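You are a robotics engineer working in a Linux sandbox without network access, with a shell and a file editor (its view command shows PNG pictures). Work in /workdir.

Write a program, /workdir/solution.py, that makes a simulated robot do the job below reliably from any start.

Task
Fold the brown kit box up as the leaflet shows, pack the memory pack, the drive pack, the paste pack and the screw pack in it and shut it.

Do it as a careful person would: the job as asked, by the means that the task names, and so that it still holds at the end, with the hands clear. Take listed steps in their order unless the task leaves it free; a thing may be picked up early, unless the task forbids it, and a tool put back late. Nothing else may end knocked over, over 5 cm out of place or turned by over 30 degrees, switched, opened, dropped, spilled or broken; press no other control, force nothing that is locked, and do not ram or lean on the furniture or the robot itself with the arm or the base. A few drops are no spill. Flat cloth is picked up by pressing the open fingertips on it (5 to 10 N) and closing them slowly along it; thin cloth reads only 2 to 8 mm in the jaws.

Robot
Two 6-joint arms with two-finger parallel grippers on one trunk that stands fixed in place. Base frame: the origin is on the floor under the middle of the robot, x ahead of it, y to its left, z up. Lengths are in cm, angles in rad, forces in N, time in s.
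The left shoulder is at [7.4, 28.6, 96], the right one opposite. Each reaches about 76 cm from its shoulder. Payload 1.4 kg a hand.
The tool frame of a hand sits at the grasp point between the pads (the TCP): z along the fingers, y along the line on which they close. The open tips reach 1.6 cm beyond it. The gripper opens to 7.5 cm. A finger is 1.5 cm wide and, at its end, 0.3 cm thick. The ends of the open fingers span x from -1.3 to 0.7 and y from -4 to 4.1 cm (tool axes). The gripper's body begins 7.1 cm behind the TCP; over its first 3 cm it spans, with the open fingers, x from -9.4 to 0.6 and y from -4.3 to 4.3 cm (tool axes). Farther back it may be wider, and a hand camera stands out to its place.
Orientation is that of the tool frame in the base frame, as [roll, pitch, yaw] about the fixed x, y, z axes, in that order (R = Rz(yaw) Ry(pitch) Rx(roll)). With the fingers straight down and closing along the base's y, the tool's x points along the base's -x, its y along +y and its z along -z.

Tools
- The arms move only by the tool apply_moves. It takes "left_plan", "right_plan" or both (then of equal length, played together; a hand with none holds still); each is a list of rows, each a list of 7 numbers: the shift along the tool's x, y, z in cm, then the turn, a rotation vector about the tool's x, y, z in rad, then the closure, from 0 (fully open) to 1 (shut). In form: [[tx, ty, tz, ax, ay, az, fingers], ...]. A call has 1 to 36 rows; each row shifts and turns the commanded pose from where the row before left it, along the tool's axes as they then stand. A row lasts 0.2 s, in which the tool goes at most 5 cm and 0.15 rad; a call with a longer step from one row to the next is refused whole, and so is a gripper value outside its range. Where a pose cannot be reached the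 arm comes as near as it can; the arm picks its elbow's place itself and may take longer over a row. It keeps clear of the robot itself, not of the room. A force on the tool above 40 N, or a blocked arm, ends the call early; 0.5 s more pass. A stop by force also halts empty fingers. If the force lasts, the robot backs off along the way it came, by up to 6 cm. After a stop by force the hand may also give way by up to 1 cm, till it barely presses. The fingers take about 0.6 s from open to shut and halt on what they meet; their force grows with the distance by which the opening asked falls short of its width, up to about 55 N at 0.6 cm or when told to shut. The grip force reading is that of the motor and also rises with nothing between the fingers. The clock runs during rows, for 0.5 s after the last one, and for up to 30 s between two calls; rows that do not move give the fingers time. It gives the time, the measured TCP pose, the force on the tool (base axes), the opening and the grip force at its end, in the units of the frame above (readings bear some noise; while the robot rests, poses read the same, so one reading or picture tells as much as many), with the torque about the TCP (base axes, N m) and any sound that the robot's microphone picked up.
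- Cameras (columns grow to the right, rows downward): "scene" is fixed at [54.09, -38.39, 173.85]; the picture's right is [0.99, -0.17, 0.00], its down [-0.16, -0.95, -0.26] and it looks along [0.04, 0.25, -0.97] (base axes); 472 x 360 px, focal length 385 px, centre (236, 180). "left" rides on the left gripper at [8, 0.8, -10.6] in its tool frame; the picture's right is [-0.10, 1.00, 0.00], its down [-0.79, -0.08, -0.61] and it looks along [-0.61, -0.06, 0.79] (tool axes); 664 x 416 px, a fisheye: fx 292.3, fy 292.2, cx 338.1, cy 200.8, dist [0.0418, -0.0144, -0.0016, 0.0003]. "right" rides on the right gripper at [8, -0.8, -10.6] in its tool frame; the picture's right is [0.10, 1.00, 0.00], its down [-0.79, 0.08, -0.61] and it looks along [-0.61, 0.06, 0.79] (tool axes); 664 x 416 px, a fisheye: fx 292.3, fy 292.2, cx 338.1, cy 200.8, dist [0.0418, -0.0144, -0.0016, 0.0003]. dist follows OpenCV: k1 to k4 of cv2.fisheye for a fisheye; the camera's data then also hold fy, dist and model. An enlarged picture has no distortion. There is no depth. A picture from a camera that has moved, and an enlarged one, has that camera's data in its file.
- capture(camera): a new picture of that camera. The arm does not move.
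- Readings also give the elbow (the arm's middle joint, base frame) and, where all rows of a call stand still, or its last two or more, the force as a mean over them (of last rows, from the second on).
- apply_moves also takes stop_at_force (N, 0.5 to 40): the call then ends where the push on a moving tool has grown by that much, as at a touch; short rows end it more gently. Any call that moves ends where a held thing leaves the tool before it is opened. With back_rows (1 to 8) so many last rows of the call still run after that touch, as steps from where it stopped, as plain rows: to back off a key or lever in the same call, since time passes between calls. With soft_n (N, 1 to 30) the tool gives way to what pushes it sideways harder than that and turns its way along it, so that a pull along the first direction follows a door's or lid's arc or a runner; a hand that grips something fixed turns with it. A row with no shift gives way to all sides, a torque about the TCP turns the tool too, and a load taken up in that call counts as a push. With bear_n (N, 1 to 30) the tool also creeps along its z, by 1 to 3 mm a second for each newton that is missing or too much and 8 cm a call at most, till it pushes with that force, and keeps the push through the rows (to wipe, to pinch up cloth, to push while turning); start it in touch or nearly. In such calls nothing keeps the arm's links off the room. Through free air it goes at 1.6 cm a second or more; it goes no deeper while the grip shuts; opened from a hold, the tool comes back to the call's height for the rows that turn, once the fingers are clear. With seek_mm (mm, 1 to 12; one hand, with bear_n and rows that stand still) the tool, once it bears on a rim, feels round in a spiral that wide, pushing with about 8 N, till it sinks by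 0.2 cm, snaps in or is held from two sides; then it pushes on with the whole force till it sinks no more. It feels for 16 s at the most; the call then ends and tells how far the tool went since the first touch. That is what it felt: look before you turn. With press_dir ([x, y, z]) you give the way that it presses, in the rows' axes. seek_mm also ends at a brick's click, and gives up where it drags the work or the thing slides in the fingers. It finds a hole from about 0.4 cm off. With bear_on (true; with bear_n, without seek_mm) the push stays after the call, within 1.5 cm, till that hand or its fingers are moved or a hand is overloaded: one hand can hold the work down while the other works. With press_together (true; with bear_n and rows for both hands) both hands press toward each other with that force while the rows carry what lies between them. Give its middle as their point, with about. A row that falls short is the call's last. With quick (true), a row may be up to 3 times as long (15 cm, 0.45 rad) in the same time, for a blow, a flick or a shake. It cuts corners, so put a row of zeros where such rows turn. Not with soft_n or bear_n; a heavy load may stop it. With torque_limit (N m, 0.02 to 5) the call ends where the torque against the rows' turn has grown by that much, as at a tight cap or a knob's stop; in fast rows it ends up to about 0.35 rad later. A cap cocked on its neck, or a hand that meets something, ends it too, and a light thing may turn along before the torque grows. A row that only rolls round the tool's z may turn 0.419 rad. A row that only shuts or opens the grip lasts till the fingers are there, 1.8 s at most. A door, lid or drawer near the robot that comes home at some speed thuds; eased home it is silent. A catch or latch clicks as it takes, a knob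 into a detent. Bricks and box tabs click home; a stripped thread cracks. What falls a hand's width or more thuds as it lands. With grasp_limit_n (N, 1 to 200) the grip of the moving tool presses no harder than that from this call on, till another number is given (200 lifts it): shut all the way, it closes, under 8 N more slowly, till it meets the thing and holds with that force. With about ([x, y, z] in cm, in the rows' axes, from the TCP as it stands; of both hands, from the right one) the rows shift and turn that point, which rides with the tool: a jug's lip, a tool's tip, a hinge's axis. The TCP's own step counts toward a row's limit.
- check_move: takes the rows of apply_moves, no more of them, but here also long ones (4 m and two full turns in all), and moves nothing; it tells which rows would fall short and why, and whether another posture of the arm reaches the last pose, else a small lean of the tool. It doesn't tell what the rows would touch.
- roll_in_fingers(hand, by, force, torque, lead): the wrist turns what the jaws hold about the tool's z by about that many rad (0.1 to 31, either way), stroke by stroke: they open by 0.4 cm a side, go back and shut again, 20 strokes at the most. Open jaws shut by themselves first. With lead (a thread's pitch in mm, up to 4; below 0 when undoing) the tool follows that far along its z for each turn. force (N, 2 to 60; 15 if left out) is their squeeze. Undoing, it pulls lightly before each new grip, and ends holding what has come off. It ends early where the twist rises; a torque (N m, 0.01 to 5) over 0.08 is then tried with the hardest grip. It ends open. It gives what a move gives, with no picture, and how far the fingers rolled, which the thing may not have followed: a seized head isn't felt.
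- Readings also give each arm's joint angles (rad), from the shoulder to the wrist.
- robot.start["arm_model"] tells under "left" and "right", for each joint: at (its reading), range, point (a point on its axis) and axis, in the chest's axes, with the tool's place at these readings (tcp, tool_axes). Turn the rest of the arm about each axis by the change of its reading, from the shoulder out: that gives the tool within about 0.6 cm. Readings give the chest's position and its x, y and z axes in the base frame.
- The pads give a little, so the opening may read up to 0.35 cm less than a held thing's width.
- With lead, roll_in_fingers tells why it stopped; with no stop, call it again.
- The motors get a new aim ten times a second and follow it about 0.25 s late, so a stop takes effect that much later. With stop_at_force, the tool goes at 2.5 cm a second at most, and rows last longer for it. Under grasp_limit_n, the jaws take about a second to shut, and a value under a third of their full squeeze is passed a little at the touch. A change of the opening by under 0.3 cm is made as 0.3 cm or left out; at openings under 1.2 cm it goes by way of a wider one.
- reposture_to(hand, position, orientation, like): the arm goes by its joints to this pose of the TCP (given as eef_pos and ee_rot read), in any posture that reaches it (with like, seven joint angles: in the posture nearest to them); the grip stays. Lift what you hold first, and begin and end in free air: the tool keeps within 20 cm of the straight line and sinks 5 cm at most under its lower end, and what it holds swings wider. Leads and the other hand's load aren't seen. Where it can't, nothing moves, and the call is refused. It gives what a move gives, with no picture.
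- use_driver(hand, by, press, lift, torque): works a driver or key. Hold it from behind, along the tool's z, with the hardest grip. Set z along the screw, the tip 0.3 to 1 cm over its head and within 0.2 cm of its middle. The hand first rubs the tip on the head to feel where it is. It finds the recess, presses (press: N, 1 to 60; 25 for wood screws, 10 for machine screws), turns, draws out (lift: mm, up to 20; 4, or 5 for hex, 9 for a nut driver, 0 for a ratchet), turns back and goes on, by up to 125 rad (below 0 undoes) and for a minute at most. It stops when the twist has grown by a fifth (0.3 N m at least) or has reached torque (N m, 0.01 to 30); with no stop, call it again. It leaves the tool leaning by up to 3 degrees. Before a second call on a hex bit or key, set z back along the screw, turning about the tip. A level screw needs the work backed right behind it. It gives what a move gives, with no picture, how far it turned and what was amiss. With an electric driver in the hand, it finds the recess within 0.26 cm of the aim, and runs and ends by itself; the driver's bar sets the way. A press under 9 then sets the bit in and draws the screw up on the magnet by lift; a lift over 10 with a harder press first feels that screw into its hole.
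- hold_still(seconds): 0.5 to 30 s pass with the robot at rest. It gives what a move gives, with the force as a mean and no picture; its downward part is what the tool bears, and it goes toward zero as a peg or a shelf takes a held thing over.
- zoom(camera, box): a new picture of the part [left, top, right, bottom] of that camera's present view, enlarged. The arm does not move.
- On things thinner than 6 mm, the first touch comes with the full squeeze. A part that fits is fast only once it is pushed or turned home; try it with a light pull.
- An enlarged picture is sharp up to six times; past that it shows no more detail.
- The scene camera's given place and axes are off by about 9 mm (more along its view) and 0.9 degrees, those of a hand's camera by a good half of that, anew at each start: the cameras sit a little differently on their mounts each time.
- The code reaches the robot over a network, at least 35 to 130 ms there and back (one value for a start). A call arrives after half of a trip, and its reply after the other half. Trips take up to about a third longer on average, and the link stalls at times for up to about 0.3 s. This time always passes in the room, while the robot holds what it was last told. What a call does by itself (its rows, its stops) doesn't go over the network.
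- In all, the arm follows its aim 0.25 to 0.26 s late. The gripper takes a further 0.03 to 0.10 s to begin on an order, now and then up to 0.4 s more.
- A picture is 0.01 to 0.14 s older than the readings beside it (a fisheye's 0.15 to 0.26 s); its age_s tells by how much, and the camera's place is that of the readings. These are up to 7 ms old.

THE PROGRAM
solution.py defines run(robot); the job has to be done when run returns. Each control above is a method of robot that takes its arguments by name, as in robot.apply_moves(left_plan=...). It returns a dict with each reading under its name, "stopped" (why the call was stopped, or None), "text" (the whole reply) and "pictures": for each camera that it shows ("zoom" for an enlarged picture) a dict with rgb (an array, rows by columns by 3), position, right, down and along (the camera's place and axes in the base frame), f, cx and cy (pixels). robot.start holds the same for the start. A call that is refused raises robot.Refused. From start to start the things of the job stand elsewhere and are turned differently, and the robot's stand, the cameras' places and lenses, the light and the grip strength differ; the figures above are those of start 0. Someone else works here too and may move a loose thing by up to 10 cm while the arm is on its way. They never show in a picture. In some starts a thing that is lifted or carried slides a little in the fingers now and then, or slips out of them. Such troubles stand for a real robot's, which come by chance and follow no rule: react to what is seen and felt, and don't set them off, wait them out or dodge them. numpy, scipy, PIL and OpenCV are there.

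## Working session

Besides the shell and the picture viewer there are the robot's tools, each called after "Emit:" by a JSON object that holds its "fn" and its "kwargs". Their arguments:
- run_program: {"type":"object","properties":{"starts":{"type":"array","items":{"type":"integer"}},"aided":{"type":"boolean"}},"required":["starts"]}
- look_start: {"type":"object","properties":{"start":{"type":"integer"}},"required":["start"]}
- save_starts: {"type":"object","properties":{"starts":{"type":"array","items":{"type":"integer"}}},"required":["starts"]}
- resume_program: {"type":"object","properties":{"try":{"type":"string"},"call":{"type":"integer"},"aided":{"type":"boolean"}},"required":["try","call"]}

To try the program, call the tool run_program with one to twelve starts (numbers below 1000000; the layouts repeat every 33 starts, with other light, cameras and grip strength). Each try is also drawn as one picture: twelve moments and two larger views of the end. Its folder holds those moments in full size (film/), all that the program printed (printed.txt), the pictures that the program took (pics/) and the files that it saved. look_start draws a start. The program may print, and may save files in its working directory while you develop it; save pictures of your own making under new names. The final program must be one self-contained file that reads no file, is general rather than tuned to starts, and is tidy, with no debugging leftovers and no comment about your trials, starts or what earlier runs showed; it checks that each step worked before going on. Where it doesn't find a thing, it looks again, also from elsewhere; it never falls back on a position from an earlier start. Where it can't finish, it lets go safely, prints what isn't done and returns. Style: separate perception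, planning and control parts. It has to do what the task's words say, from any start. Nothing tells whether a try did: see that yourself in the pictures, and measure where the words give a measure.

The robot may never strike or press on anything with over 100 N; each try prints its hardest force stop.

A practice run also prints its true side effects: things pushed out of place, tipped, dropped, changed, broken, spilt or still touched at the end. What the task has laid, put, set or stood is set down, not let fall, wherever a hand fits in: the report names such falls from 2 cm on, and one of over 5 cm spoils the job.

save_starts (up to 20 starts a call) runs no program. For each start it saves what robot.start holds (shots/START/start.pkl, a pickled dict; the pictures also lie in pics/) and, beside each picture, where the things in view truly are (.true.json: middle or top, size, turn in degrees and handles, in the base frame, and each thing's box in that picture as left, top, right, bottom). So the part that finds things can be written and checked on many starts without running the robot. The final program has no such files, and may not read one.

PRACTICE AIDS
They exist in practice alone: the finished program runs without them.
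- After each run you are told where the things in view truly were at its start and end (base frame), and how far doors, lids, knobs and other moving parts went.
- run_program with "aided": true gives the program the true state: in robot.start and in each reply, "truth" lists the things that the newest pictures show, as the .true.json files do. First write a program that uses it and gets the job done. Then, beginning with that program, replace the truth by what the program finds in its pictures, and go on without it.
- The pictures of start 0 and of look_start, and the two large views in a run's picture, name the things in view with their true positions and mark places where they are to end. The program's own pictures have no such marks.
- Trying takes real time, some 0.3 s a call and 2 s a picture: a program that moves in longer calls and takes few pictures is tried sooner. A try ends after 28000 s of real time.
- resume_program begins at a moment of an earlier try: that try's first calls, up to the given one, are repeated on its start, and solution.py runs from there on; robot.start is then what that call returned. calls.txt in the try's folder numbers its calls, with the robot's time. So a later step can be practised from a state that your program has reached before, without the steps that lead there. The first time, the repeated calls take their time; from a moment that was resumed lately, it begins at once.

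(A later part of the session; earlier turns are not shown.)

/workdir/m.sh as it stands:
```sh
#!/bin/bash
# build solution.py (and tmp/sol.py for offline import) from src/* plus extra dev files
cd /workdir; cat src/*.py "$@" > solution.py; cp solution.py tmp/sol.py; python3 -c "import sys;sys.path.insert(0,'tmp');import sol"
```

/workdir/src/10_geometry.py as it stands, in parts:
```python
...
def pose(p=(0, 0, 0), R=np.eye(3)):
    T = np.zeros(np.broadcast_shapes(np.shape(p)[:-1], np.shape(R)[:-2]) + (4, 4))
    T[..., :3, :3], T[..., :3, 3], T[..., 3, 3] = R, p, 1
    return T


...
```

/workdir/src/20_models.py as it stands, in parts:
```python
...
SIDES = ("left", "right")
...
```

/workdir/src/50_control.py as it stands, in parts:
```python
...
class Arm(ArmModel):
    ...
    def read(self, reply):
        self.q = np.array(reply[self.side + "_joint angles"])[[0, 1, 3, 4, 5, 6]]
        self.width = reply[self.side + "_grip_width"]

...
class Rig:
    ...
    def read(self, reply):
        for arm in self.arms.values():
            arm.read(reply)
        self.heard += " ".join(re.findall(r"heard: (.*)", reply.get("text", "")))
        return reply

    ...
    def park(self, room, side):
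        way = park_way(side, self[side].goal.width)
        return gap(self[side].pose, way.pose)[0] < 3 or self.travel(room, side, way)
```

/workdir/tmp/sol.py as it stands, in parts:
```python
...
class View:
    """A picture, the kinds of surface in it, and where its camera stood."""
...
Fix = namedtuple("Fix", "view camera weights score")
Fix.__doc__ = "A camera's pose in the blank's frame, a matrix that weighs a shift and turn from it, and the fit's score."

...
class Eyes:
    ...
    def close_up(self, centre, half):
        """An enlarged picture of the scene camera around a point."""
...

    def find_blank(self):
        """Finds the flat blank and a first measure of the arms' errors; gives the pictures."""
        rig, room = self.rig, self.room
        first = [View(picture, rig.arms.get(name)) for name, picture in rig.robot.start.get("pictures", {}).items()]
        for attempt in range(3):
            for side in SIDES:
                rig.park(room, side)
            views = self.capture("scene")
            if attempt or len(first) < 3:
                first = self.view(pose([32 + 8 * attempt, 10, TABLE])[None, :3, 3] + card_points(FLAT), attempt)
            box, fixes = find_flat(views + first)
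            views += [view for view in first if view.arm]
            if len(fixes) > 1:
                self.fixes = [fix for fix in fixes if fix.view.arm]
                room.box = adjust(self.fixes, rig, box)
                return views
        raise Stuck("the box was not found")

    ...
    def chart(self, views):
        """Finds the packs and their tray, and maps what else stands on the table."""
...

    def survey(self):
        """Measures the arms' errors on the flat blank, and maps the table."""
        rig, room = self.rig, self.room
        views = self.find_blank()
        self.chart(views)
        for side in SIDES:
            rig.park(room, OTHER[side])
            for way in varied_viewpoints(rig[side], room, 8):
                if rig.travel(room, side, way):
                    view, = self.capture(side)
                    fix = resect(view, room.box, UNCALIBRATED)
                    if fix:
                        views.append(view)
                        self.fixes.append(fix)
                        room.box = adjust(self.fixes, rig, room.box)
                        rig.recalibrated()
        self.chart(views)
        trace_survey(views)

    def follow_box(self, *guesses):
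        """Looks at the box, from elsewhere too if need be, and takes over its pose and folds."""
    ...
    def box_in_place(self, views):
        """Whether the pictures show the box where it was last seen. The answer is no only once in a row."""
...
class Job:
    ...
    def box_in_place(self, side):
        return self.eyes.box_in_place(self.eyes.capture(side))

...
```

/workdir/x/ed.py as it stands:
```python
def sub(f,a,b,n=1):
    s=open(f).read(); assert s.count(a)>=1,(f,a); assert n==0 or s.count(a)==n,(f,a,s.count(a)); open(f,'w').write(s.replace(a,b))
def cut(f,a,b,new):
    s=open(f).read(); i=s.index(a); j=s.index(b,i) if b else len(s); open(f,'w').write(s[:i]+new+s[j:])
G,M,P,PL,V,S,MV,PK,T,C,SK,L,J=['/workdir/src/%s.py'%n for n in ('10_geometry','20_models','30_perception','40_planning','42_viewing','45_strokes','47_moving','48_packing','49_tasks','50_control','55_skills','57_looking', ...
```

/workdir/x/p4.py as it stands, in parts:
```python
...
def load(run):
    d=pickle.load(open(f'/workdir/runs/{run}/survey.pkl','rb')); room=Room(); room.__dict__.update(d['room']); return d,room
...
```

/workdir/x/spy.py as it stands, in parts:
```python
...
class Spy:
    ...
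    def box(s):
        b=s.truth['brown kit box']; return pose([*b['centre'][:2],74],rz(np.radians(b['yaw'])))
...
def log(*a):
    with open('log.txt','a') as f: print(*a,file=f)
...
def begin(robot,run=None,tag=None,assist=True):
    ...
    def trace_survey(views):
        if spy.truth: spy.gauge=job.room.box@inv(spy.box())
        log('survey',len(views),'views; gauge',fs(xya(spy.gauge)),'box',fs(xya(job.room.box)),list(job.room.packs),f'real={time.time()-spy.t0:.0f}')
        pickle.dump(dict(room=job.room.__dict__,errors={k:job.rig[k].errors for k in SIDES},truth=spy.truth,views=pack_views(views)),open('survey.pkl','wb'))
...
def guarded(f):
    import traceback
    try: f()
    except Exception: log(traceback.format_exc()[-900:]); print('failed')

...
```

```bash
cd /workdir; grep -n -E "^TASK|^TRAY|^ tray|^CARRY|^move" runs/071_start36/log.txt | sed -n '22,50p' | cut -c1-170; cd x; python3 - <<'E'
import pickle,glob,sys
sys.path.insert(0,'/workdir/tmp')
for f in sorted(glob.glob('/workdir/runs/071_start36/state_*.pkl'),key=lambda f:int(f.split('_')[-1][:-4])):
    st=pickle.load(open(f,'rb')); T=st[2]
    if 560<st[0]<820: print(st[0],[(T[k]['centre'][:2],T[k]['yaw']) for k in ('paste pack','screw pack','memory pack','goods tray')])
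E
```

```text
296:TASK fold wingL to 176 left cost 1.3 z 0.0,-0.0,-1.0s hold 7.0,13.5,-8.0 t=1038 real=1395
313:move 28.0,14.0,-70.0 via 28.0,14.0,-70.0 pinch {'l': [9.0, 0.0]}
318:TASK fold wingR to 166 right cost 2.7 z -0.4,0.7,-0.6o hold -3.5,13.5,-12.3 t=1119 real=1497
338:TASK fold wingR to 176 right cost 1.6 z -0.6,0.4,-0.7s hold -3.5,16.0,-8.0 t=1193 real=1589
354:TASK fold wingR to 176 right cost 1.5 z -0.5,0.3,-0.8s hold -3.5,19.0,-8.0 t=1250 real=1663
370:move 34.0,10.0,7.0 via 34.0,10.0,7.0 pinch {'l': [9.0, -0.0]}
375:move 36.0,8.0,14.0 via 36.0,8.0,14.0 pinch {'l': [-9.0, -0.0]}
380:TASK fold flap to 113 left cost 3.5 z -0.0,-0.6,-0.8s hold -3.5,16.0,-15.8 t=1366 real=1808
397:move 38.0,12.0,-28.0 via 38.0,12.0,-28.0 pinch {'l': [-9.0, 0.0]}
402:move 40.0,12.0,0.0 via 40.0,12.0,0.0 pinch {'l': [-9.0, -0.0]}
407:move 40.0,14.0,35.0 via 40.0,14.0,35.0 pinch {'l': [-9.0, -0.0]}
412:move 34.0,16.0,-7.0 via 34.0,16.0,-7.0 pinch {'l': [-9.0, -0.0]}
417:TASK fold heelR farther NO PLAN
418:TRAY 58.9,3.6,-41.6 -> 61.9,-2.4,-41.6 {'r': ([-5.0, -14.0], '0.1,-0.1,-1.0')}
420: tray858 61.3,-2.3,-41.6 ([60.6, -1.9, 74.6], -40.0) s -0.2,-0.2,0.0,0.0 | p -0.0,-0.5,0.0,0.0 | m -0.0,-0.5,0.0,0.0 | d -0.2,-0.5,0.0,1.0
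423:move 40.0,4.0,-42.0 via 40.0,4.0,-42.0 pinch {'l': [-9.0, -0.0]}
428:TASK crease the back wall left cost 1.1 z -0.0,0.4,-0.9o None t=1671 real=2195
440: tray899 61.5,-2.4,-41.6 ([60.6, -1.9, 74.6], -40.0) s -0.2,-0.2,0.0,1.0 | p -0.0,-0.4,0.0,0.0 | m 0.1,-0.4,0.0,0.0 | d -0.0,-0.5,0.0,0.0
442:TRAY 61.5,-2.4,-41.6 -> 55.5,-5.4,-41.6 {'r': ([-5.0, -14.0], '0.1,-0.1,-1.0')}
444: tray915 55.9,-5.8,-41.6 ([55.0, -5.3, 74.6], -41.0) s -0.2,-0.2,0.0,0.0 | p -0.0,-0.4,0.0,0.0 | m -0.0,-0.5,0.0,0.0 | d -0.1,-0.3,0.0,-1.0
445:CARRY memory left 1.9 ('-0.8,0.0,-0.2', '0.5,0.0,-0.8') t=1753 real=2288
449:CARRY memory left 2.2 ('-0.8,0.0,-0.2', '0.5,0.0,-0.8') t=1768 real=2303
457:move 42.0,8.0,-42.0 via 42.0,8.0,-42.0 pinch {'l': [-9.0, 0.0]}
462:CARRY drive left 2.8 ('-2.3,0.0,-0.2', '0.5,0.1,-0.8') t=1836 real=2386
470:CARRY paste right 0.9 ('0.0,0.0,-0.1', '0.0,-0.0,-1.0') t=1870 real=2426
478:CARRY screw right 0.6 ('0.0,0.0,-0.2', '0.0,0.1,-1.0') t=1915 real=2476
485:move 36.0,8.0,-42.0 via 36.0,8.0,-42.0 pinch {'l': [-9.0, 0.0]}
490:TRAY 55.9,-5.8,-41.6 -> 58.9,3.6,-41.6 {'r': ([-5.0, -14.0], '0.1,-0.1,-1.0')}
492: tray1049 58.5,3.2,-41.6 ([57.7, 3.8, 74.6], -41.0) 
567 [([55.8, 1.4], -42.0), ([51.3, -3.6], -42.0), ([60.5, 6.6], -42.0), ([58.1, 4.0], -42.0)]
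595 [([55.8, 1.4], -42.0), ([51.3, -3.6], -42.0), ([60.5, 6.6], -42.0), ([58.1, 4.0], -42.0)]
658 [([55.8, 1.4], -42.0), ([51.3, -3.6], -42.0), ([60.5, 6.6], -42.0), ([58.1, 4.0], -42.0)]
686 [([55.3, -1.6], -42.0), ([51.3, -3.6], -42.0), ([60.5, 6.6], -42.0), ([58.1, 4.0], -42.0)]
719 [([55.3, -1.6], -42.0), ([51.3, -3.6], -42.0), ([60.5, 6.6], -42.0), ([58.1, 4.0], -42.0)]
778 [([55.3, -1.6], -42.0), ([51.3, -3.6], -42.0), ([60.5, 6.6], -42.0), ([58.1, 4.0], -42.0)]
```

```bash
cd /workdir/x; cat > e_.py <<'E'
from ed import *
sub(P,"a matrix that weighs a shift and turn from it, and the fit's score.","a matrix that weighs a shift and turn from it, and its score.")
s=open(L).read(); i=s.index("        first = [View(picture"); j=s.index("        for attempt in range(3):"); open(L,'w').write(s[:i]+s[j:])
sub(L,'''    def find_blank(self):
        """Finds the flat blank and a first measure of the arms' errors; gives the pictures."""''','''    def find_blank(self, first):
        """Finds the flat blank and a first measure of the arms' errors, in these views or new ones; gives them."""''')
sub(L,'''    def survey(self):
        """Measures the arms' errors on the flat blank, and maps the table."""
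        rig, room = self.rig, self.room
        views = self.find_blank()
''','''    def measure(self, first):
        """Measures the arms' errors on the flat blank, and maps the table."""
        rig, room = self.rig, self.room
        views = self.find_blank(first)
''')
sub(L,'''        self.chart(views)
        trace_survey(views)
''','''        self.chart(views)
        trace_survey(views)
        for side in SIDES:
            rig.park(room, side)

    def survey(self):
        """Measures everything, and once more if the blank has been moved meanwhile."""
        pictures = self.rig.robot.start.get("pictures", {})
        self.measure([View(picture, self.rig.arms.get(name)) for name, picture in pictures.items()])
        while not self.box_in_place([self.close_up(self.room.box[:3, 3], 30)]):
            self.measure([])
''')
E
python3 e_.py; cat > t4.py <<'E'
def run(robot):
    spy,job=begin(robot,assist=False)
    def f():
        job.eyes.survey(); job.eyes.measure([]); job.eyes.follow_box(job.sighting)
        log(job.eyes.box_in_place([job.eyes.close_up(job.room.box[:3,3],30)]))
        job.room.box=pose([2,1,0])@job.room.box; log(job.eyes.box_in_place([job.eyes.close_up(job.room.box[:3,3],30)]))
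    guarded(f)
E
cd ..; ./m.sh x/spy.py x/t4.py
```

```text
(no output)
```

Emit:
{"fn": "run_program", "kwargs": {"starts": [39,34,46], "aided": true}}

```text
start 39: the program ran to its end; ended at 290 s after 138 calls; force stops 0; side effects: none; picture: runs/078_start39/film.png
truly, at the start (base frame, cm): brown kit box middle [51.1, 23.6, 74.1], turned -104.0 degrees; memory pack middle [43.8, -7.6, 75.2], turned -19.0 degrees; brown kit box inside top [51.3, 23.5, 74.3], turned -104.0 degrees; drive pack middle [46.1, -1.0, 75.2], turned -19.0 degrees; paste pack middle [41.6, -14.2, 75.3], turned -19.0 degrees; screw pack middle [39.4, -20.6, 75.3], turned -19.0 degrees; brown kit box right front ear middle [39.8, 14.5, 74.1], turned to -0.0 degrees (shut 90.0, open 0.0); brown kit box inner wall middle [37.5, 27.0, 74.1], turned to -0.0 degrees (shut 90.0, open 0.0); brown kit box wall top middle [40.1, 26.3, 74.1], turned to -0.0 degrees (shut 90.0, open 0.0); brown kit box front wall middle [42.8, 25.6, 74.1], turned to -0.0 degrees (shut 90.0, open 0.0); brown kit box right side middle [48.3, 12.4, 74.1], turned to 0.0 degrees (shut 90.0, open 0.0); brown kit box left front ear middle [45.4, 36.9, 74.1], turned to -0.0 degrees (shut 90.0, open 0.0); yellow cloth middle [59.3, -48.7, 75.8], its own corners [[47.8, -50.2, 74.2], [58.0, -48.2, 74.1], [64.5, -40.9, 74.6], [55.5, -53.9, 74.2]], 22% lying open; brown kit box right back ear middle [56.6, 10.3, 74.1], turned to 0.0 degrees (shut 90.0, open 0.0); brown kit box left side middle [53.9, 34.8, 74.1], turned to 0.0 degrees (shut 90.0, open 0.0); brown kit box back wall middle [59.4, 21.5, 74.1], turned to -0.0 degrees (shut 90.0, open 0.0)
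truly, at the end (base frame, cm): brown kit box middle [51.1, 23.6, 74.1], turned -104.0 degrees; memory pack middle [43.8, -7.6, 75.2], turned -19.0 degrees; brown kit box inside top [51.3, 23.5, 74.3], turned -104.0 degrees; drive pack middle [46.1, -1.0, 75.2], turned -19.0 degrees; paste pack middle [41.6, -14.2, 75.3], turned -19.0 degrees; screw pack middle [39.4, -20.6, 75.3], turned -19.0 degrees; brown kit box right back ear middle [56.6, 10.3, 74.1], turned to 0.0 degrees (shut 90.0, open 0.0); brown kit box wall top middle [40.1, 26.3, 74.1], turned to -0.0 degrees (shut 90.0, open 0.0); brown kit box inner wall middle [37.5, 27.0, 74.1], turned to -0.0 degrees (shut 90.0, open 0.0); brown kit box front wall middle [42.8, 25.6, 74.1], turned to -0.0 degrees (shut 90.0, open 0.0); brown kit box right side middle [48.3, 12.4, 74.1], turned to 0.0 degrees (shut 90.0, open 0.0); brown kit box left front ear middle [45.4, 36.9, 74.1], turned to -0.0 degrees (shut 90.0, open 0.0); goods tray middle [42.7, -10.9, 74.6], turned -19.0 degrees; brown kit box right lid wing middle [65.0, 9.4, 74.1], turned to 0.0 degrees (shut 90.0, open 0.0); brown kit box left side middle [53.9, 34.8, 74.1], turned to 0.0 degrees (shut 90.0, open 0.0); brown kit box right front ear middle [39.8, 14.5, 74.1], turned to -0.0 degrees (shut 90.0, open 0.0)
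truly, parts that move: brown kit box right front ear turns from 90 (shut) to 0 (open) degrees: -0 at the start, -0 to -0 on the way, -0 at the end; brown kit box inner wall turns from 90 (shut) to 0 (open) degrees: -0 at the start, -0 to -0 on the way, -0 at the end; brown kit box wall top turns from 90 (shut) to 0 (open) degrees: -0 at the start, -0 to -0 on the way, -0 at the end; brown kit box front wall turns from 90 (shut) to 0 (open) degrees: -0 at the start, -0 to -0 on the way, -0 at the end; brown kit box right side turns from 90 (shut) to 0 (open) degrees: 0 at the start, 0 to 0 on the way, 0 at the end; brown kit box left front ear turns from 90 (shut) to 0 (open) degrees: -0 at the start, -0 to -0 on the way, -0 at the end; brown kit box right back ear turns from 90 (shut) to 0 (open) degrees: 0 at the start, 0 to 0 on the way, 0 at the end; brown kit box left side turns from 90 (shut) to 0 (open) degrees: 0 at the start, 0 to 0 on the way, 0 at the end

start 34: the program ran to its end; ended at 255 s after 131 calls; force stops 0; side effects: none; picture: runs/078_start34/film.png
truly, at the start (base frame, cm): brown kit box middle [50.0, 22.2, 74.1], turned -107.0 degrees; memory pack middle [46.9, -16.6, 75.2], turned -155.0 degrees; brown kit box inside top [50.1, 22.2, 74.3], turned -107.0 degrees; drive pack middle [49.8, -22.9, 75.2], turned -155.0 degrees; paste pack middle [43.9, -10.2, 75.3], turned -155.0 degrees; screw pack middle [41.1, -4.1, 75.3], turned -155.0 degrees; goods tray middle [45.4, -13.4, 74.6], turned -155.0 degrees; brown kit box right front ear middle [38.3, 13.6, 74.1], turned to -0.0 degrees (shut 90.0, open 0.0); brown kit box inner wall middle [36.5, 26.2, 74.1], turned to -0.0 degrees (shut 90.0, open 0.0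); brown kit box right side middle [46.7, 11.1, 74.1], turned to 0.0 degrees (shut 90.0, open 0.0); brown kit box wall top middle [39.1, 25.4, 74.1], turned to -0.0 degrees (shut 90.0, open 0.0); brown kit box front wall middle [41.7, 24.7, 74.1], turned to -0.0 degrees (shut 90.0, open 0.0); brown kit box right back ear middle [54.8, 8.7, 74.1], turned to 0.0 degrees (shut 90.0, open 0.0); brown kit box left front ear middle [44.9, 35.8, 74.1], turned to -0.0 degrees (shut 90.0, open 0.0); brown kit box back wall middle [58.2, 19.8, 74.1], turned to -0.0 degrees (shut 90.0, open 0.0); brown kit box left side middle [53.3, 33.3, 74.1], turned to 0.0 degrees (shut 90.0, open 0.0)
truly, at the end (base frame, cm): brown kit box middle [50.0, 22.2, 74.1], turned -107.0 degrees; memory pack middle [46.9, -16.6, 75.2], turned -155.0 degrees; brown kit box inside top [50.1, 22.2, 74.3], turned -107.0 degrees; drive pack middle [49.8, -22.9, 75.2], turned -155.0 degrees; paste pack middle [43.9, -10.2, 75.3], turned -155.0 degrees; screw pack middle [41.1, -4.1, 75.3], turned -155.0 degrees; brown kit box right front ear middle [38.3, 13.6, 74.1], turned to -0.0 degrees (shut 90.0, open 0.0); brown kit box right side middle [46.7, 11.1, 74.1], turned to 0.0 degrees (shut 90.0, open 0.0); brown kit box inner wall middle [36.5, 26.2, 74.1], turned to -0.0 degrees (shut 90.0, open 0.0); brown kit box wall top middle [39.1, 25.4, 74.1], turned to -0.0 degrees (shut 90.0, open 0.0); brown kit box left front ear middle [44.9, 35.8, 74.1], turned to -0.0 degrees (shut 90.0, open 0.0); brown kit box front wall middle [41.7, 24.7, 74.1], turned to -0.0 degrees (shut 90.0, open 0.0); brown kit box right back ear middle [54.8, 8.7, 74.1], turned to 0.0 degrees (shut 90.0, open 0.0); goods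 tray middle [45.4, -13.4, 74.6], turned -155.0 degrees; brown kit box left side middle [53.3, 33.3, 74.1], turned to 0.0 degrees (shut 90.0, open 0.0); brown kit box back wall middle [58.2, 19.8, 74.1], turned to -0.0 degrees (shut 90.0, open 0.0)
truly, parts that move: brown kit box right front ear turns from 90 (shut) to 0 (open) degrees: -0 at the start, -0 to -0 on the way, -0 at the end; brown kit box inner wall turns from 90 (shut) to 0 (open) degrees: -0 at the start, -0 to -0 on the way, -0 at the end; brown kit box right side turns from 90 (shut) to 0 (open) degrees: 0 at the start, 0 to 0 on the way, 0 at the end; brown kit box wall top turns from 90 (shut) to 0 (open) degrees: -0 at the start, -0 to -0 on the way, -0 at the end; brown kit box front wall turns from 90 (shut) to 0 (open) degrees: -0 at the start, -0 to -0 on the way, -0 at the end; brown kit box right back ear turns from 90 (shut) to 0 (open) degrees: 0 at the start, 0 to 0 on the way, 0 at the end; brown kit box left front ear turns from 90 (shut) to 0 (open) degrees: -0 at the start, -0 to -0 on the way, -0 at the end; brown kit box back wall turns from 90 (shut) to 0 (open) degrees: -0 at the start, -0 to -0 on the way, -0 at the end

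start 46: the program ran to its end; ended at 238 s after 124 calls; force stops 0; side effects: none; picture: runs/078_start46/film.png
truly, at the start (base frame, cm): brown kit box middle [33.3, 13.7, 74.1], turned -19.0 degrees; memory pack middle [58.7, 3.7, 75.2], turned -29.0 degrees; brown kit box inside top [33.4, 13.9, 74.3], turned -19.0 degrees; drive pack middle [62.1, 9.9, 75.2], turned -29.0 degrees; paste pack middle [55.4, -2.4, 75.3], turned -29.0 degrees; screw pack middle [52.1, -8.3, 75.3], turned -29.0 degrees; brown kit box back wall middle [36.2, 21.8, 74.1], turned to -0.0 degrees (shut 90.0, open 0.0); brown kit box inner wall middle [28.7, 0.5, 74.1], turned to -0.0 degrees (shut 90.0, open 0.0); brown kit box left back ear middle [25.3, 25.6, 74.1], turned to 0.0 degrees (shut 90.0, open 0.0); brown kit box lid middle [38.8, 29.4, 74.1], turned to -0.0 degrees (shut 90.0, open 0.0); brown kit box wall top middle [29.6, 3.0, 74.1], turned to -0.0 degrees (shut 90.0, open 0.0); brown kit box left lid wing middle [29.1, 33.1, 74.1], turned to 0.0 degrees (shut 90.0, open 0.0); brown kit box right front ear middle [41.3, 1.6, 74.1], turned to -0.0 degrees (shut 90.0, open 0.0); brown kit box left side middle [22.4, 17.5, 74.1], turned to 0.0 degrees (shut 90.0, open 0.0); brown kit box front wall middle [30.5, 5.6, 74.1], turned to -0.0 degrees (shut 90.0, open 0.0); brown kit box right back ear middle [47.0, 17.9, 74.1], turned to 0.0 degrees (shut 90.0, open 0.0)
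truly, at the end (base frame, cm): brown kit box middle [33.3, 13.7, 74.1], turned -19.0 degrees; memory pack middle [58.7, 3.7, 75.2], turned -29.0 degrees; brown kit box inside top [33.4, 13.9, 74.3], turned -19.0 degrees; drive pack middle [62.1, 9.9, 75.2], turned -29.0 degrees; paste pack middle [55.4, -2.4, 75.3], turned -29.0 degrees; screw pack middle [52.1, -8.3, 75.3], turned -29.0 degrees; brown kit box inner wall middle [28.7, 0.5, 74.1], turned to -0.0 degrees (shut 90.0, open 0.0); brown kit box wall top middle [29.6, 3.0, 74.1], turned to -0.0 degrees (shut 90.0, open 0.0); brown kit box front wall middle [30.5, 5.6, 74.1], turned to -0.0 degrees (shut 90.0, open 0.0); brown kit box left front ear middle [19.5, 9.3, 74.1], turned to -0.0 degrees (shut 90.0, open 0.0); brown kit box right front ear middle [41.3, 1.6, 74.1], turned to -0.0 degrees (shut 90.0, open 0.0); brown kit box left side middle [22.4, 17.5, 74.1], turned to 0.0 degrees (shut 90.0, open 0.0); brown kit box right side middle [44.2, 9.9, 74.1], turned to 0.0 degrees (shut 90.0, open 0.0); brown kit box lid middle [38.8, 29.4, 74.1], turned to -0.0 degrees (shut 90.0, open 0.0); brown kit box left lid wing middle [29.1, 33.1, 74.1], turned to 0.0 degrees (shut 90.0, open 0.0); brown kit box lid flap middle [41.4, 36.6, 74.1], turned to 0.0 degrees (shut 90.0, open 0.0)
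truly, parts that move: brown kit box back wall turns from 90 (shut) to 0 (open) degrees: -0 at the start, -0 to -0 on the way, -0 at the end; brown kit box inner wall turns from 90 (shut) to 0 (open) degrees: -0 at the start, -0 to -0 on the way, -0 at the end; brown kit box left back ear turns from 90 (shut) to 0 (open) degrees: 0 at the start, 0 to 0 on the way, 0 at the end; brown kit box lid turns from 90 (shut) to 0 (open) degrees: -0 at the start, -0 to -0 on the way, -0 at the end; brown kit box wall top turns from 90 (shut) to 0 (open) degrees: -0 at the start, -0 to -0 on the way, -0 at the end; brown kit box left lid wing turns from 90 (shut) to 0 (open) degrees: 0 at the start, 0 to 0 on the way, 0 at the end; brown kit box right front ear turns from 90 (shut) to 0 (open) degrees: -0 at the start, -0 to -0 on the way, -0 at the end; brown kit box left side turns from 90 (shut) to 0 (open) degrees: 0 at the start, 0 to 0 on the way, 0 at the end
```

```bash
cd /workdir; cut -c1-170 runs/077_*/log.txt
```

```text
cut: 'runs/077_*/log.txt': No such file or directory
```

```bash
cd /workdir && ls runs | tail -8 && for d in runs/078_*; do echo "== $d"; cut -c1-170 $d/log.txt; cat $d/printed.txt | tail -5; done
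```

```text
076_start57
076_start59
076_start60
076_start61
076_start64
078_start34
078_start39
078_start46
== runs/078_start34
survey 19 views; gauge 0.1,-0.4,0.5 box 50.0,22.2,-106.5 ['screw', 'paste', 'memory', 'drive'] real=111
  . check57 99/188 d 0.2,-0.1,0.3
survey 21 views; gauge 0.2,-0.4,0.4 box 50.0,22.2,-106.6 ['screw', 'paste', 'memory', 'drive'] real=255
 look129 0.43 d -0.0,0.1,-0.1 [50.0,22.2,-107]  | ERR 
  . check130 79/142 d 0.1,-0.2,0.2
True
  . check131 81/143 d 1.5,-1.6,0.2
False
== runs/078_start39
survey 21 views; gauge -0.7,-0.1,0.0 box 50.4,23.5,-104.0 ['screw', 'paste', 'memory', 'drive'] real=140
  . check64 66/133 d -0.1,-0.1,-0.3
survey 21 views; gauge -0.7,-0.1,0.0 box 50.4,23.5,-104.0 ['screw', 'paste', 'memory', 'drive'] real=290
 look136 0.47 d 0.1,0.1,-0.1 [51.1,23.6,-104]  | ERR 
  . check137 92/189 d -0.1,-0.1,0.2
True
  . check138 92/189 d 1.2,-1.6,0.2
False
== runs/078_start46
survey 19 views; gauge -1.2,0.2,0.3 box 32.1,14.0,-18.7 ['screw', 'paste', 'memory', 'drive'] real=114
  . check57 107/188 d 0.1,-0.0,0.1
survey 19 views; gauge -1.1,0.2,0.2 box 32.1,14.0,-18.8 ['screw', 'paste', 'memory', 'drive'] real=241
 look122 0.42 d 0.0,0.1,-0.1 [33.3,13.7,-19]  | ERR 
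  . check123 81/144 d 0.1,-0.2,0.1
True
  . check124 75/143 d -1.2,-1.5,0.0
False
```

```bash
cd /workdir && cat fin.sh && cat x/t4.py && wc -l src/*
```

```text
#!/bin/bash
# build the clean solution.py
cd /workdir; (cat src/*.py | grep -v '^ *trace[a-z_]*(' ; cat src/70_run.final) > solution.py; cp solution.py tmp/final.py; python3 -m py_compile solution.py && python3 -m pyflakes solution.py 2>/dev/null; grep -c trace solution.py; wc solution.py
def run(robot):
    spy,job=begin(robot,assist=False)
    def f():
        job.eyes.survey(); job.eyes.measure([]); job.eyes.follow_box(job.sighting)
        log(job.eyes.box_in_place([job.eyes.close_up(job.room.box[:3,3],30)]))
        job.room.box=pose([2,1,0])@job.room.box; log(job.eyes.box_in_place([job.eyes.close_up(job.room.box[:3,3],30)]))
    guarded(f)
   119 src/10_geometry.py
   286 src/20_models.py
   472 src/30_perception.py
   219 src/40_planning.py
    65 src/42_viewing.py
   539 src/45_strokes.py
   134 src/47_moving.py
   167 src/48_packing.py
   100 src/49_tasks.py
   210 src/50_control.py
   144 src/55_skills.py
   181 src/57_looking.py
   234 src/60_job.py
     4 src/70_run.final
  2874 total
```

```bash
cd /workdir && ./fin.sh; python3 x/lint.py; awk 'length>120' solution.py | wc -l; grep -n -i -E "start ?[0-9]|trial|earlier run|debug|open\(|pickle|truth" solution.py | head; cp solution.py tmp/clean_079.py; tail -8 solution.py
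```

```text
0
  2853  17176 138584 solution.py
unused local panel_scores {'total'}
undefined set()
long Counter()
['# Rows of x, y, z and the finger (-1, 0 or 1) that the point rides on; for the balls also a radius.', "# The robot's own guard keeps the arms farther apart than their true sizes ask.", "# Past this angle a side's ears meet the front and back walls, and each degree more takes this moment.", '# The blank slides this far down the fingers that scoop it, and may slide off a ramp that leans less than this', '# A push on a corner of the walls slants inward, or the box would turn about that corner.', "# Where each pack's underside goes, in the order of packing: two stacks, well clear of wings and flap."]
['geometry', 'models: the arm', 'models: the hand', 'models: the box', 'models: the packs', 'perception: pictures', 'perception: the box', "perception: the arms' errors", 'perception: the packs and the table', 'planning: room for the arms', 'planning: where to look from', 'planning: strokes on the box', 'planning: which hand does what', 'planning: moving the box', 'planning: the packs', 'planning: what comes next', 'control: the arms', 'control: carrying out strokes', 'control: looking', 'the job']
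['                print(f"Stopped: {trouble}. Not done: {\', \'.join(list(stages)[number:])}.")', '            print("The box is folded, packed and shut.")']
0
        else:
            print("The box is folded, packed and shut.")
        with suppress(Exception):
            self.stand_back()


def run(robot):
    Job(robot).do()
```

```bash
cd /workdir && grep -n -A22 "^def panel_scores" src/30_perception.py
```

```text
142:def panel_scores(views, sighting):
143-    """For each panel, how well its edges lie on those in the pictures, and how many of their points show."""
144-    poses, totals = panel_poses(sighting), np.zeros((2, len(NAMES)))
145-    for view in views:
146-        edges = visible_edges(view, poses)
147-        response, known = edge_response(view, edges, 2)
148-        for total, weights in zip(totals, (known[:, 2] * (response.max(1) - 0.4), known[:, 2])):
149-            total += np.bincount(edges.panel, weights, len(NAMES))
150-    return totals
151-
152-
153-def agreement(views, sighting):
154-    score, count = panel_scores(views, sighting).sum(1)
155-    return score / (count + 20)
156-
157-
158-def pivot(view):
159-    return spot(view.arm.pose_at(view.q), [0, 0, TIP]) if view.arm else view.eye
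160-
161-
162-FIXED = 1e-6
163-
164-
```

Emit:
{"fn": "run_program", "kwargs": {"starts": [72,63,66,68,73,76,82,89,95,98,84,79]}}

```text
start 72: the program did not end by itself; ended at 119 s after 57 calls; force stops 0; side effects: none; picture: runs/079_start72/film.png
truly, at the start (base frame, cm): brown kit box middle [51.1, 23.6, 74.1], turned -104.0 degrees; memory pack middle [43.8, -7.6, 75.2], turned -19.0 degrees; brown kit box inside top [51.3, 23.5, 74.3], turned -104.0 degrees; drive pack middle [46.1, -1.0, 75.2], turned -19.0 degrees; paste pack middle [41.6, -14.2, 75.3], turned -19.0 degrees; screw pack middle [39.4, -20.6, 75.3], turned -19.0 degrees; brown kit box right front ear middle [39.8, 14.5, 74.1], turned to -0.0 degrees (shut 90.0, open 0.0); brown kit box inner wall middle [37.5, 27.0, 74.1], turned to -0.0 degrees (shut 90.0, open 0.0); brown kit box wall top middle [40.1, 26.3, 74.1], turned to -0.0 degrees (shut 90.0, open 0.0); goods tray middle [42.7, -10.9, 74.6], turned -19.0 degrees; brown kit box front wall middle [42.8, 25.6, 74.1], turned to -0.0 degrees (shut 90.0, open 0.0); brown kit box right side middle [48.3, 12.4, 74.1], turned to 0.0 degrees (shut 90.0, open 0.0); brown kit box right back ear middle [56.6, 10.3, 74.1], turned to 0.0 degrees (shut 90.0, open 0.0); brown kit box left front ear middle [45.4, 36.9, 74.1], turned to -0.0 degrees (shut 90.0, open 0.0); brown kit box back wall middle [59.4, 21.5, 74.1], turned to -0.0 degrees (shut 90.0, open 0.0); brown kit box left side middle [53.9, 34.8, 74.1], turned to 0.0 degrees (shut 90.0, open 0.0)
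truly, at the end (base frame, cm): brown kit box middle [51.1, 23.6, 74.1], turned -104.0 degrees; memory pack middle [43.8, -7.6, 75.2], turned -19.0 degrees; brown kit box inside top [51.3, 23.5, 74.3], turned -104.0 degrees; drive pack middle [46.1, -1.0, 75.2], turned -19.0 degrees; paste pack middle [41.6, -14.2, 75.3], turned -19.0 degrees; screw pack middle [39.4, -20.6, 75.3], turned -19.0 degrees; brown kit box inner wall middle [37.5, 27.0, 74.1], turned to -0.0 degrees (shut 90.0, open 0.0); brown kit box wall top middle [40.1, 26.3, 74.1], turned to -0.0 degrees (shut 90.0, open 0.0); brown kit box left front ear middle [45.4, 36.9, 74.1], turned to -0.0 degrees (shut 90.0, open 0.0); brown kit box front wall middle [42.8, 25.6, 74.1], turned to -0.0 degrees (shut 90.0, open 0.0); brown kit box left side middle [53.9, 34.8, 74.1], turned to 0.0 degrees (shut 90.0, open 0.0); brown kit box right front ear middle [39.8, 14.5, 74.1], turned to -0.0 degrees (shut 90.0, open 0.0); goods tray middle [42.7, -10.9, 74.6], turned -19.0 degrees; yellow cloth middle [59.3, -48.7, 75.8], its own corners [[47.8, -50.2, 74.2], [58.0, -48.2, 74.1], [64.5, -40.9, 74.6], [55.5, -53.9, 74.2]], 22% lying open; brown kit box right side middle [48.3, 12.4, 74.1], turned to 0.0 degrees (shut 90.0, open 0.0); brown kit box left back ear middle [62.1, 32.7, 74.1], turned to 0.0 degrees (shut 90.0, open 0.0)
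truly, parts that move: brown kit box right front ear turns from 90 (shut) to 0 (open) degrees: -0 at the start, -0 to -0 on the way, -0 at the end; brown kit box inner wall turns from 90 (shut) to 0 (open) degrees: -0 at the start, -0 to -0 on the way, -0 at the end; brown kit box wall top turns from 90 (shut) to 0 (open) degrees: -0 at the start, -0 to -0 on the way, -0 at the end; brown kit box front wall turns from 90 (shut) to 0 (open) degrees: -0 at the start, -0 to -0 on the way, -0 at the end; brown kit box right side turns from 90 (shut) to 0 (open) degrees: 0 at the start, 0 to 0 on the way, 0 at the end; brown kit box right back ear turns from 90 (shut) to 0 (open) degrees: 0 at the start, 0 to 0 on the way, 0 at the end; brown kit box left front ear turns from 90 (shut) to 0 (open) degrees: -0 at the start, -0 to -0 on the way, -0 at the end; brown kit box back wall turns from 90 (shut) to 0 (open) degrees: -0 at the start, -0 to -0 on the way, -0 at the end

start 63: the program ran to its end; ended at 1591 s after 888 calls; force stops 0; side effects: none; picture: runs/079_start63/film.png
truly, at the start (base frame, cm): brown kit box middle [43.7, 19.0, 74.1], turned -105.0 degrees; memory pack middle [40.8, -13.2, 75.2], turned 44.0 degrees; brown kit box inside top [43.8, 18.9, 74.3], turned -105.0 degrees; drive pack middle [36.0, -8.1, 75.2], turned 43.0 degrees; paste pack middle [45.6, -18.2, 75.3], turned 43.0 degrees; screw pack middle [50.2, -23.1, 75.3], turned 43.0 degrees; brown kit box right front ear middle [32.3, 10.0, 74.1], turned to -0.0 degrees (shut 90.0, open 0.0); goods tray middle [43.2, -15.7, 74.6], turned 43.0 degrees; brown kit box wall top middle [32.7, 21.8, 74.1], turned to -0.0 degrees (shut 90.0, open 0.0); brown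 kit box front wall middle [35.3, 21.1, 74.1], turned to -0.0 degrees (shut 90.0, open 0.0); brown kit box inner wall middle [30.1, 22.5, 74.1], turned to -0.0 degrees (shut 90.0, open 0.0); brown kit box right side middle [40.7, 7.8, 74.1], turned to 0.0 degrees (shut 90.0, open 0.0); brown kit box right back ear middle [49.0, 5.7, 74.1], turned to 0.0 degrees (shut 90.0, open 0.0); brown kit box left front ear middle [38.1, 32.4, 74.1], turned to -0.0 degrees (shut 90.0, open 0.0); brown kit box back wall middle [52.0, 16.8, 74.1], turned to -0.0 degrees (shut 90.0, open 0.0); brown kit box left side middle [46.6, 30.2, 74.1], turned to 0.0 degrees (shut 90.0, open 0.0)
truly, at the end (base frame, cm): brown kit box middle [41.3, 7.9, 74.1], turned -41.0 degrees; memory pack middle [42.8, 9.6, 75.1], turned -41.0 degrees; brown kit box inside top [41.4, 8.1, 74.3], turned -41.0 degrees; drive pack middle [43.0, 9.7, 76.8], turned -40.0 degrees; paste pack middle [39.8, 5.8, 75.2], turned -40.0 degrees; screw pack middle [40.1, 6.1, 77.0], turned -40.0 degrees; brown kit box left back ear middle [40.2, 16.6, 76.5], turned to 89.4 degrees (shut 90.0, open 0.0); brown kit box left lid wing middle [35.1, 13.8, 77.3], turned to 97.9 degrees (shut 90.0, open 0.0); brown kit box left side middle [34.3, 13.9, 76.6], turned to 90.1 degrees (shut 90.0, open 0.0); goods tray middle [43.2, -15.7, 74.6], turned 44.0 degrees; brown kit box back wall middle [45.4, 12.7, 76.6], turned to 87.3 degrees (shut 90.0, open 0.0); yellow cloth middle [54.3, -53.7, 75.8], its own corners [[42.8, -55.2, 74.2], [53.0, -53.2, 74.1], [59.5, -45.9, 74.6], [50.5, -58.9, 74.2]], 22% lying open; brown kit box lid middle [41.7, 8.5, 79.0], turned to 91.8 degrees (shut 90.0, open 0.0); brown kit box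 wall top middle [37.4, 3.5, 79.0], turned to 81.6 degrees (shut 90.0, open 0.0); brown kit box lid flap middle [38.0, 4.1, 77.1], turned to 87.7 degrees (shut 90.0, open 0.0); brown kit box inner wall middle [37.7, 3.8, 76.7], turned to 97.5 degrees (shut 90.0, open 0.0)
truly, parts that move: brown kit box right front ear turns from 90 (shut) to 0 (open) degrees: -0 at the start, -31 to 155.8 on the way, 89.6 at the end; brown kit box wall top turns from 90 (shut) to 0 (open) degrees: -0 at the start, -0.1 to 97.6 on the way, 81.6 at the end; brown kit box front wall turns from 90 (shut) to 0 (open) degrees: -0 at the start, -0 to 90.8 on the way, 89.5 at the end; brown kit box inner wall turns from 90 (shut) to 0 (open) degrees: -0 at the start, -0 to 108.8 on the way, 97.5 at the end; brown kit box right side turns from 90 (shut) to 0 (open) degrees: 0 at the start, 0 to 147.5 on the way, 89.7 at the end; brown kit box right back ear turns from 90 (shut) to 0 (open) degrees: 0 at the start, -30.9 to 150.2 on the way, 89.4 at the end; brown kit box left front ear turns from 90 (shut) to 0 (open) degrees: -0 at the start, -21 to 154.1 on the way, 89.6 at the end; brown kit box back wall turns from 90 (shut) to 0 (open) degrees: -0 at the start, -1.5 to 87.4 on the way, 87.3 at the end
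The box is folded, packed and shut.

start 66: the program ran to its end; ended at 1693 s after 943 calls; force stops 0; side effects: none; picture: runs/079_start66/film.png
truly, at the start (base frame, cm): brown kit box middle [39.6, 8.0, 74.1], turned -42.0 degrees; memory pack middle [65.2, -14.8, 75.2], turned 29.0 degrees; brown kit box inside top [39.7, 8.1, 74.3], turned -42.0 degrees; drive pack middle [61.8, -8.6, 75.2], turned 29.0 degrees; paste pack middle [68.7, -20.9, 75.3], turned 29.0 degrees; screw pack middle [71.9, -26.7, 75.3], turned 29.0 degrees; brown kit box right front ear middle [42.5, -6.2, 74.1], turned to -0.0 degrees (shut 90.0, open 0.0); brown kit box left front ear middle [25.2, 9.1, 74.1], turned to -0.0 degrees (shut 90.0, open 0.0); brown kit box inner wall middle [30.3, -2.5, 74.1], turned to -0.0 degrees (shut 90.0, open 0.0); brown kit box front wall middle [33.9, 1.5, 74.1], turned to -0.0 degrees (shut 90.0, open 0.0); brown kit box wall top middle [32.1, -0.5, 74.1], turned to -0.0 degrees (shut 90.0, open 0.0); brown kit box left side middle [30.9, 15.6, 74.1], turned to 0.0 degrees (shut 90.0, open 0.0); brown kit box right side middle [48.3, 0.3, 74.1], turned to 0.0 degrees (shut 90.0, open 0.0); brown kit box left back ear middle [36.6, 22.0, 74.1], turned to 0.0 degrees (shut 90.0, open 0.0); brown kit box back wall middle [45.3, 14.4, 74.1], turned to -0.0 degrees (shut 90.0, open 0.0); brown kit box left lid wing middle [43.0, 27.6, 74.1], turned to 0.0 degrees (shut 90.0, open 0.0)
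truly, at the end (base frame, cm): brown kit box middle [40.4, 4.0, 74.1], turned -45.0 degrees; memory pack middle [41.7, 6.6, 75.1], turned 134.0 degrees; brown kit box inside top [40.5, 4.1, 74.3], turned -45.0 degrees; drive pack middle [41.6, 6.4, 76.8], turned 134.0 degrees; paste pack middle [39.8, 1.3, 75.2], turned -44.0 degrees; screw pack middle [40.3, 1.3, 77.0], turned -45.0 degrees; brown kit box left lid wing middle [34.7, 10.3, 77.2], turned to 97.7 degrees (shut 90.0, open 0.0); brown kit box left side middle [33.9, 10.5, 76.6], turned to 90.4 degrees (shut 90.0, open 0.0); brown kit box back wall middle [44.8, 8.5, 76.6], turned to 87.4 degrees (shut 90.0, open 0.0); brown kit box lid middle [40.9, 4.5, 79.0], turned to 92.5 degrees (shut 90.0, open 0.0); brown kit box wall top middle [36.2, -0.1, 79.0], turned to 82.5 degrees (shut 90.0, open 0.0); brown kit box lid flap middle [36.8, 0.5, 77.0], turned to 87.1 degrees (shut 90.0, open 0.0); brown kit box front wall middle [36.0, -0.3, 76.6], turned to 89.4 degrees (shut 90.0, open 0.0); brown kit box inner wall middle [36.5, 0.2, 76.7], turned to 96.6 degrees (shut 90.0, open 0.0); brown kit box right side middle [46.8, -2.4, 76.6], turned to 90.1 degrees (shut 90.0, open 0.0); brown kit box right lid wing middle [46.7, -1.7, 77.2], turned to 94.0 degrees (shut 90.0, open 0.0)
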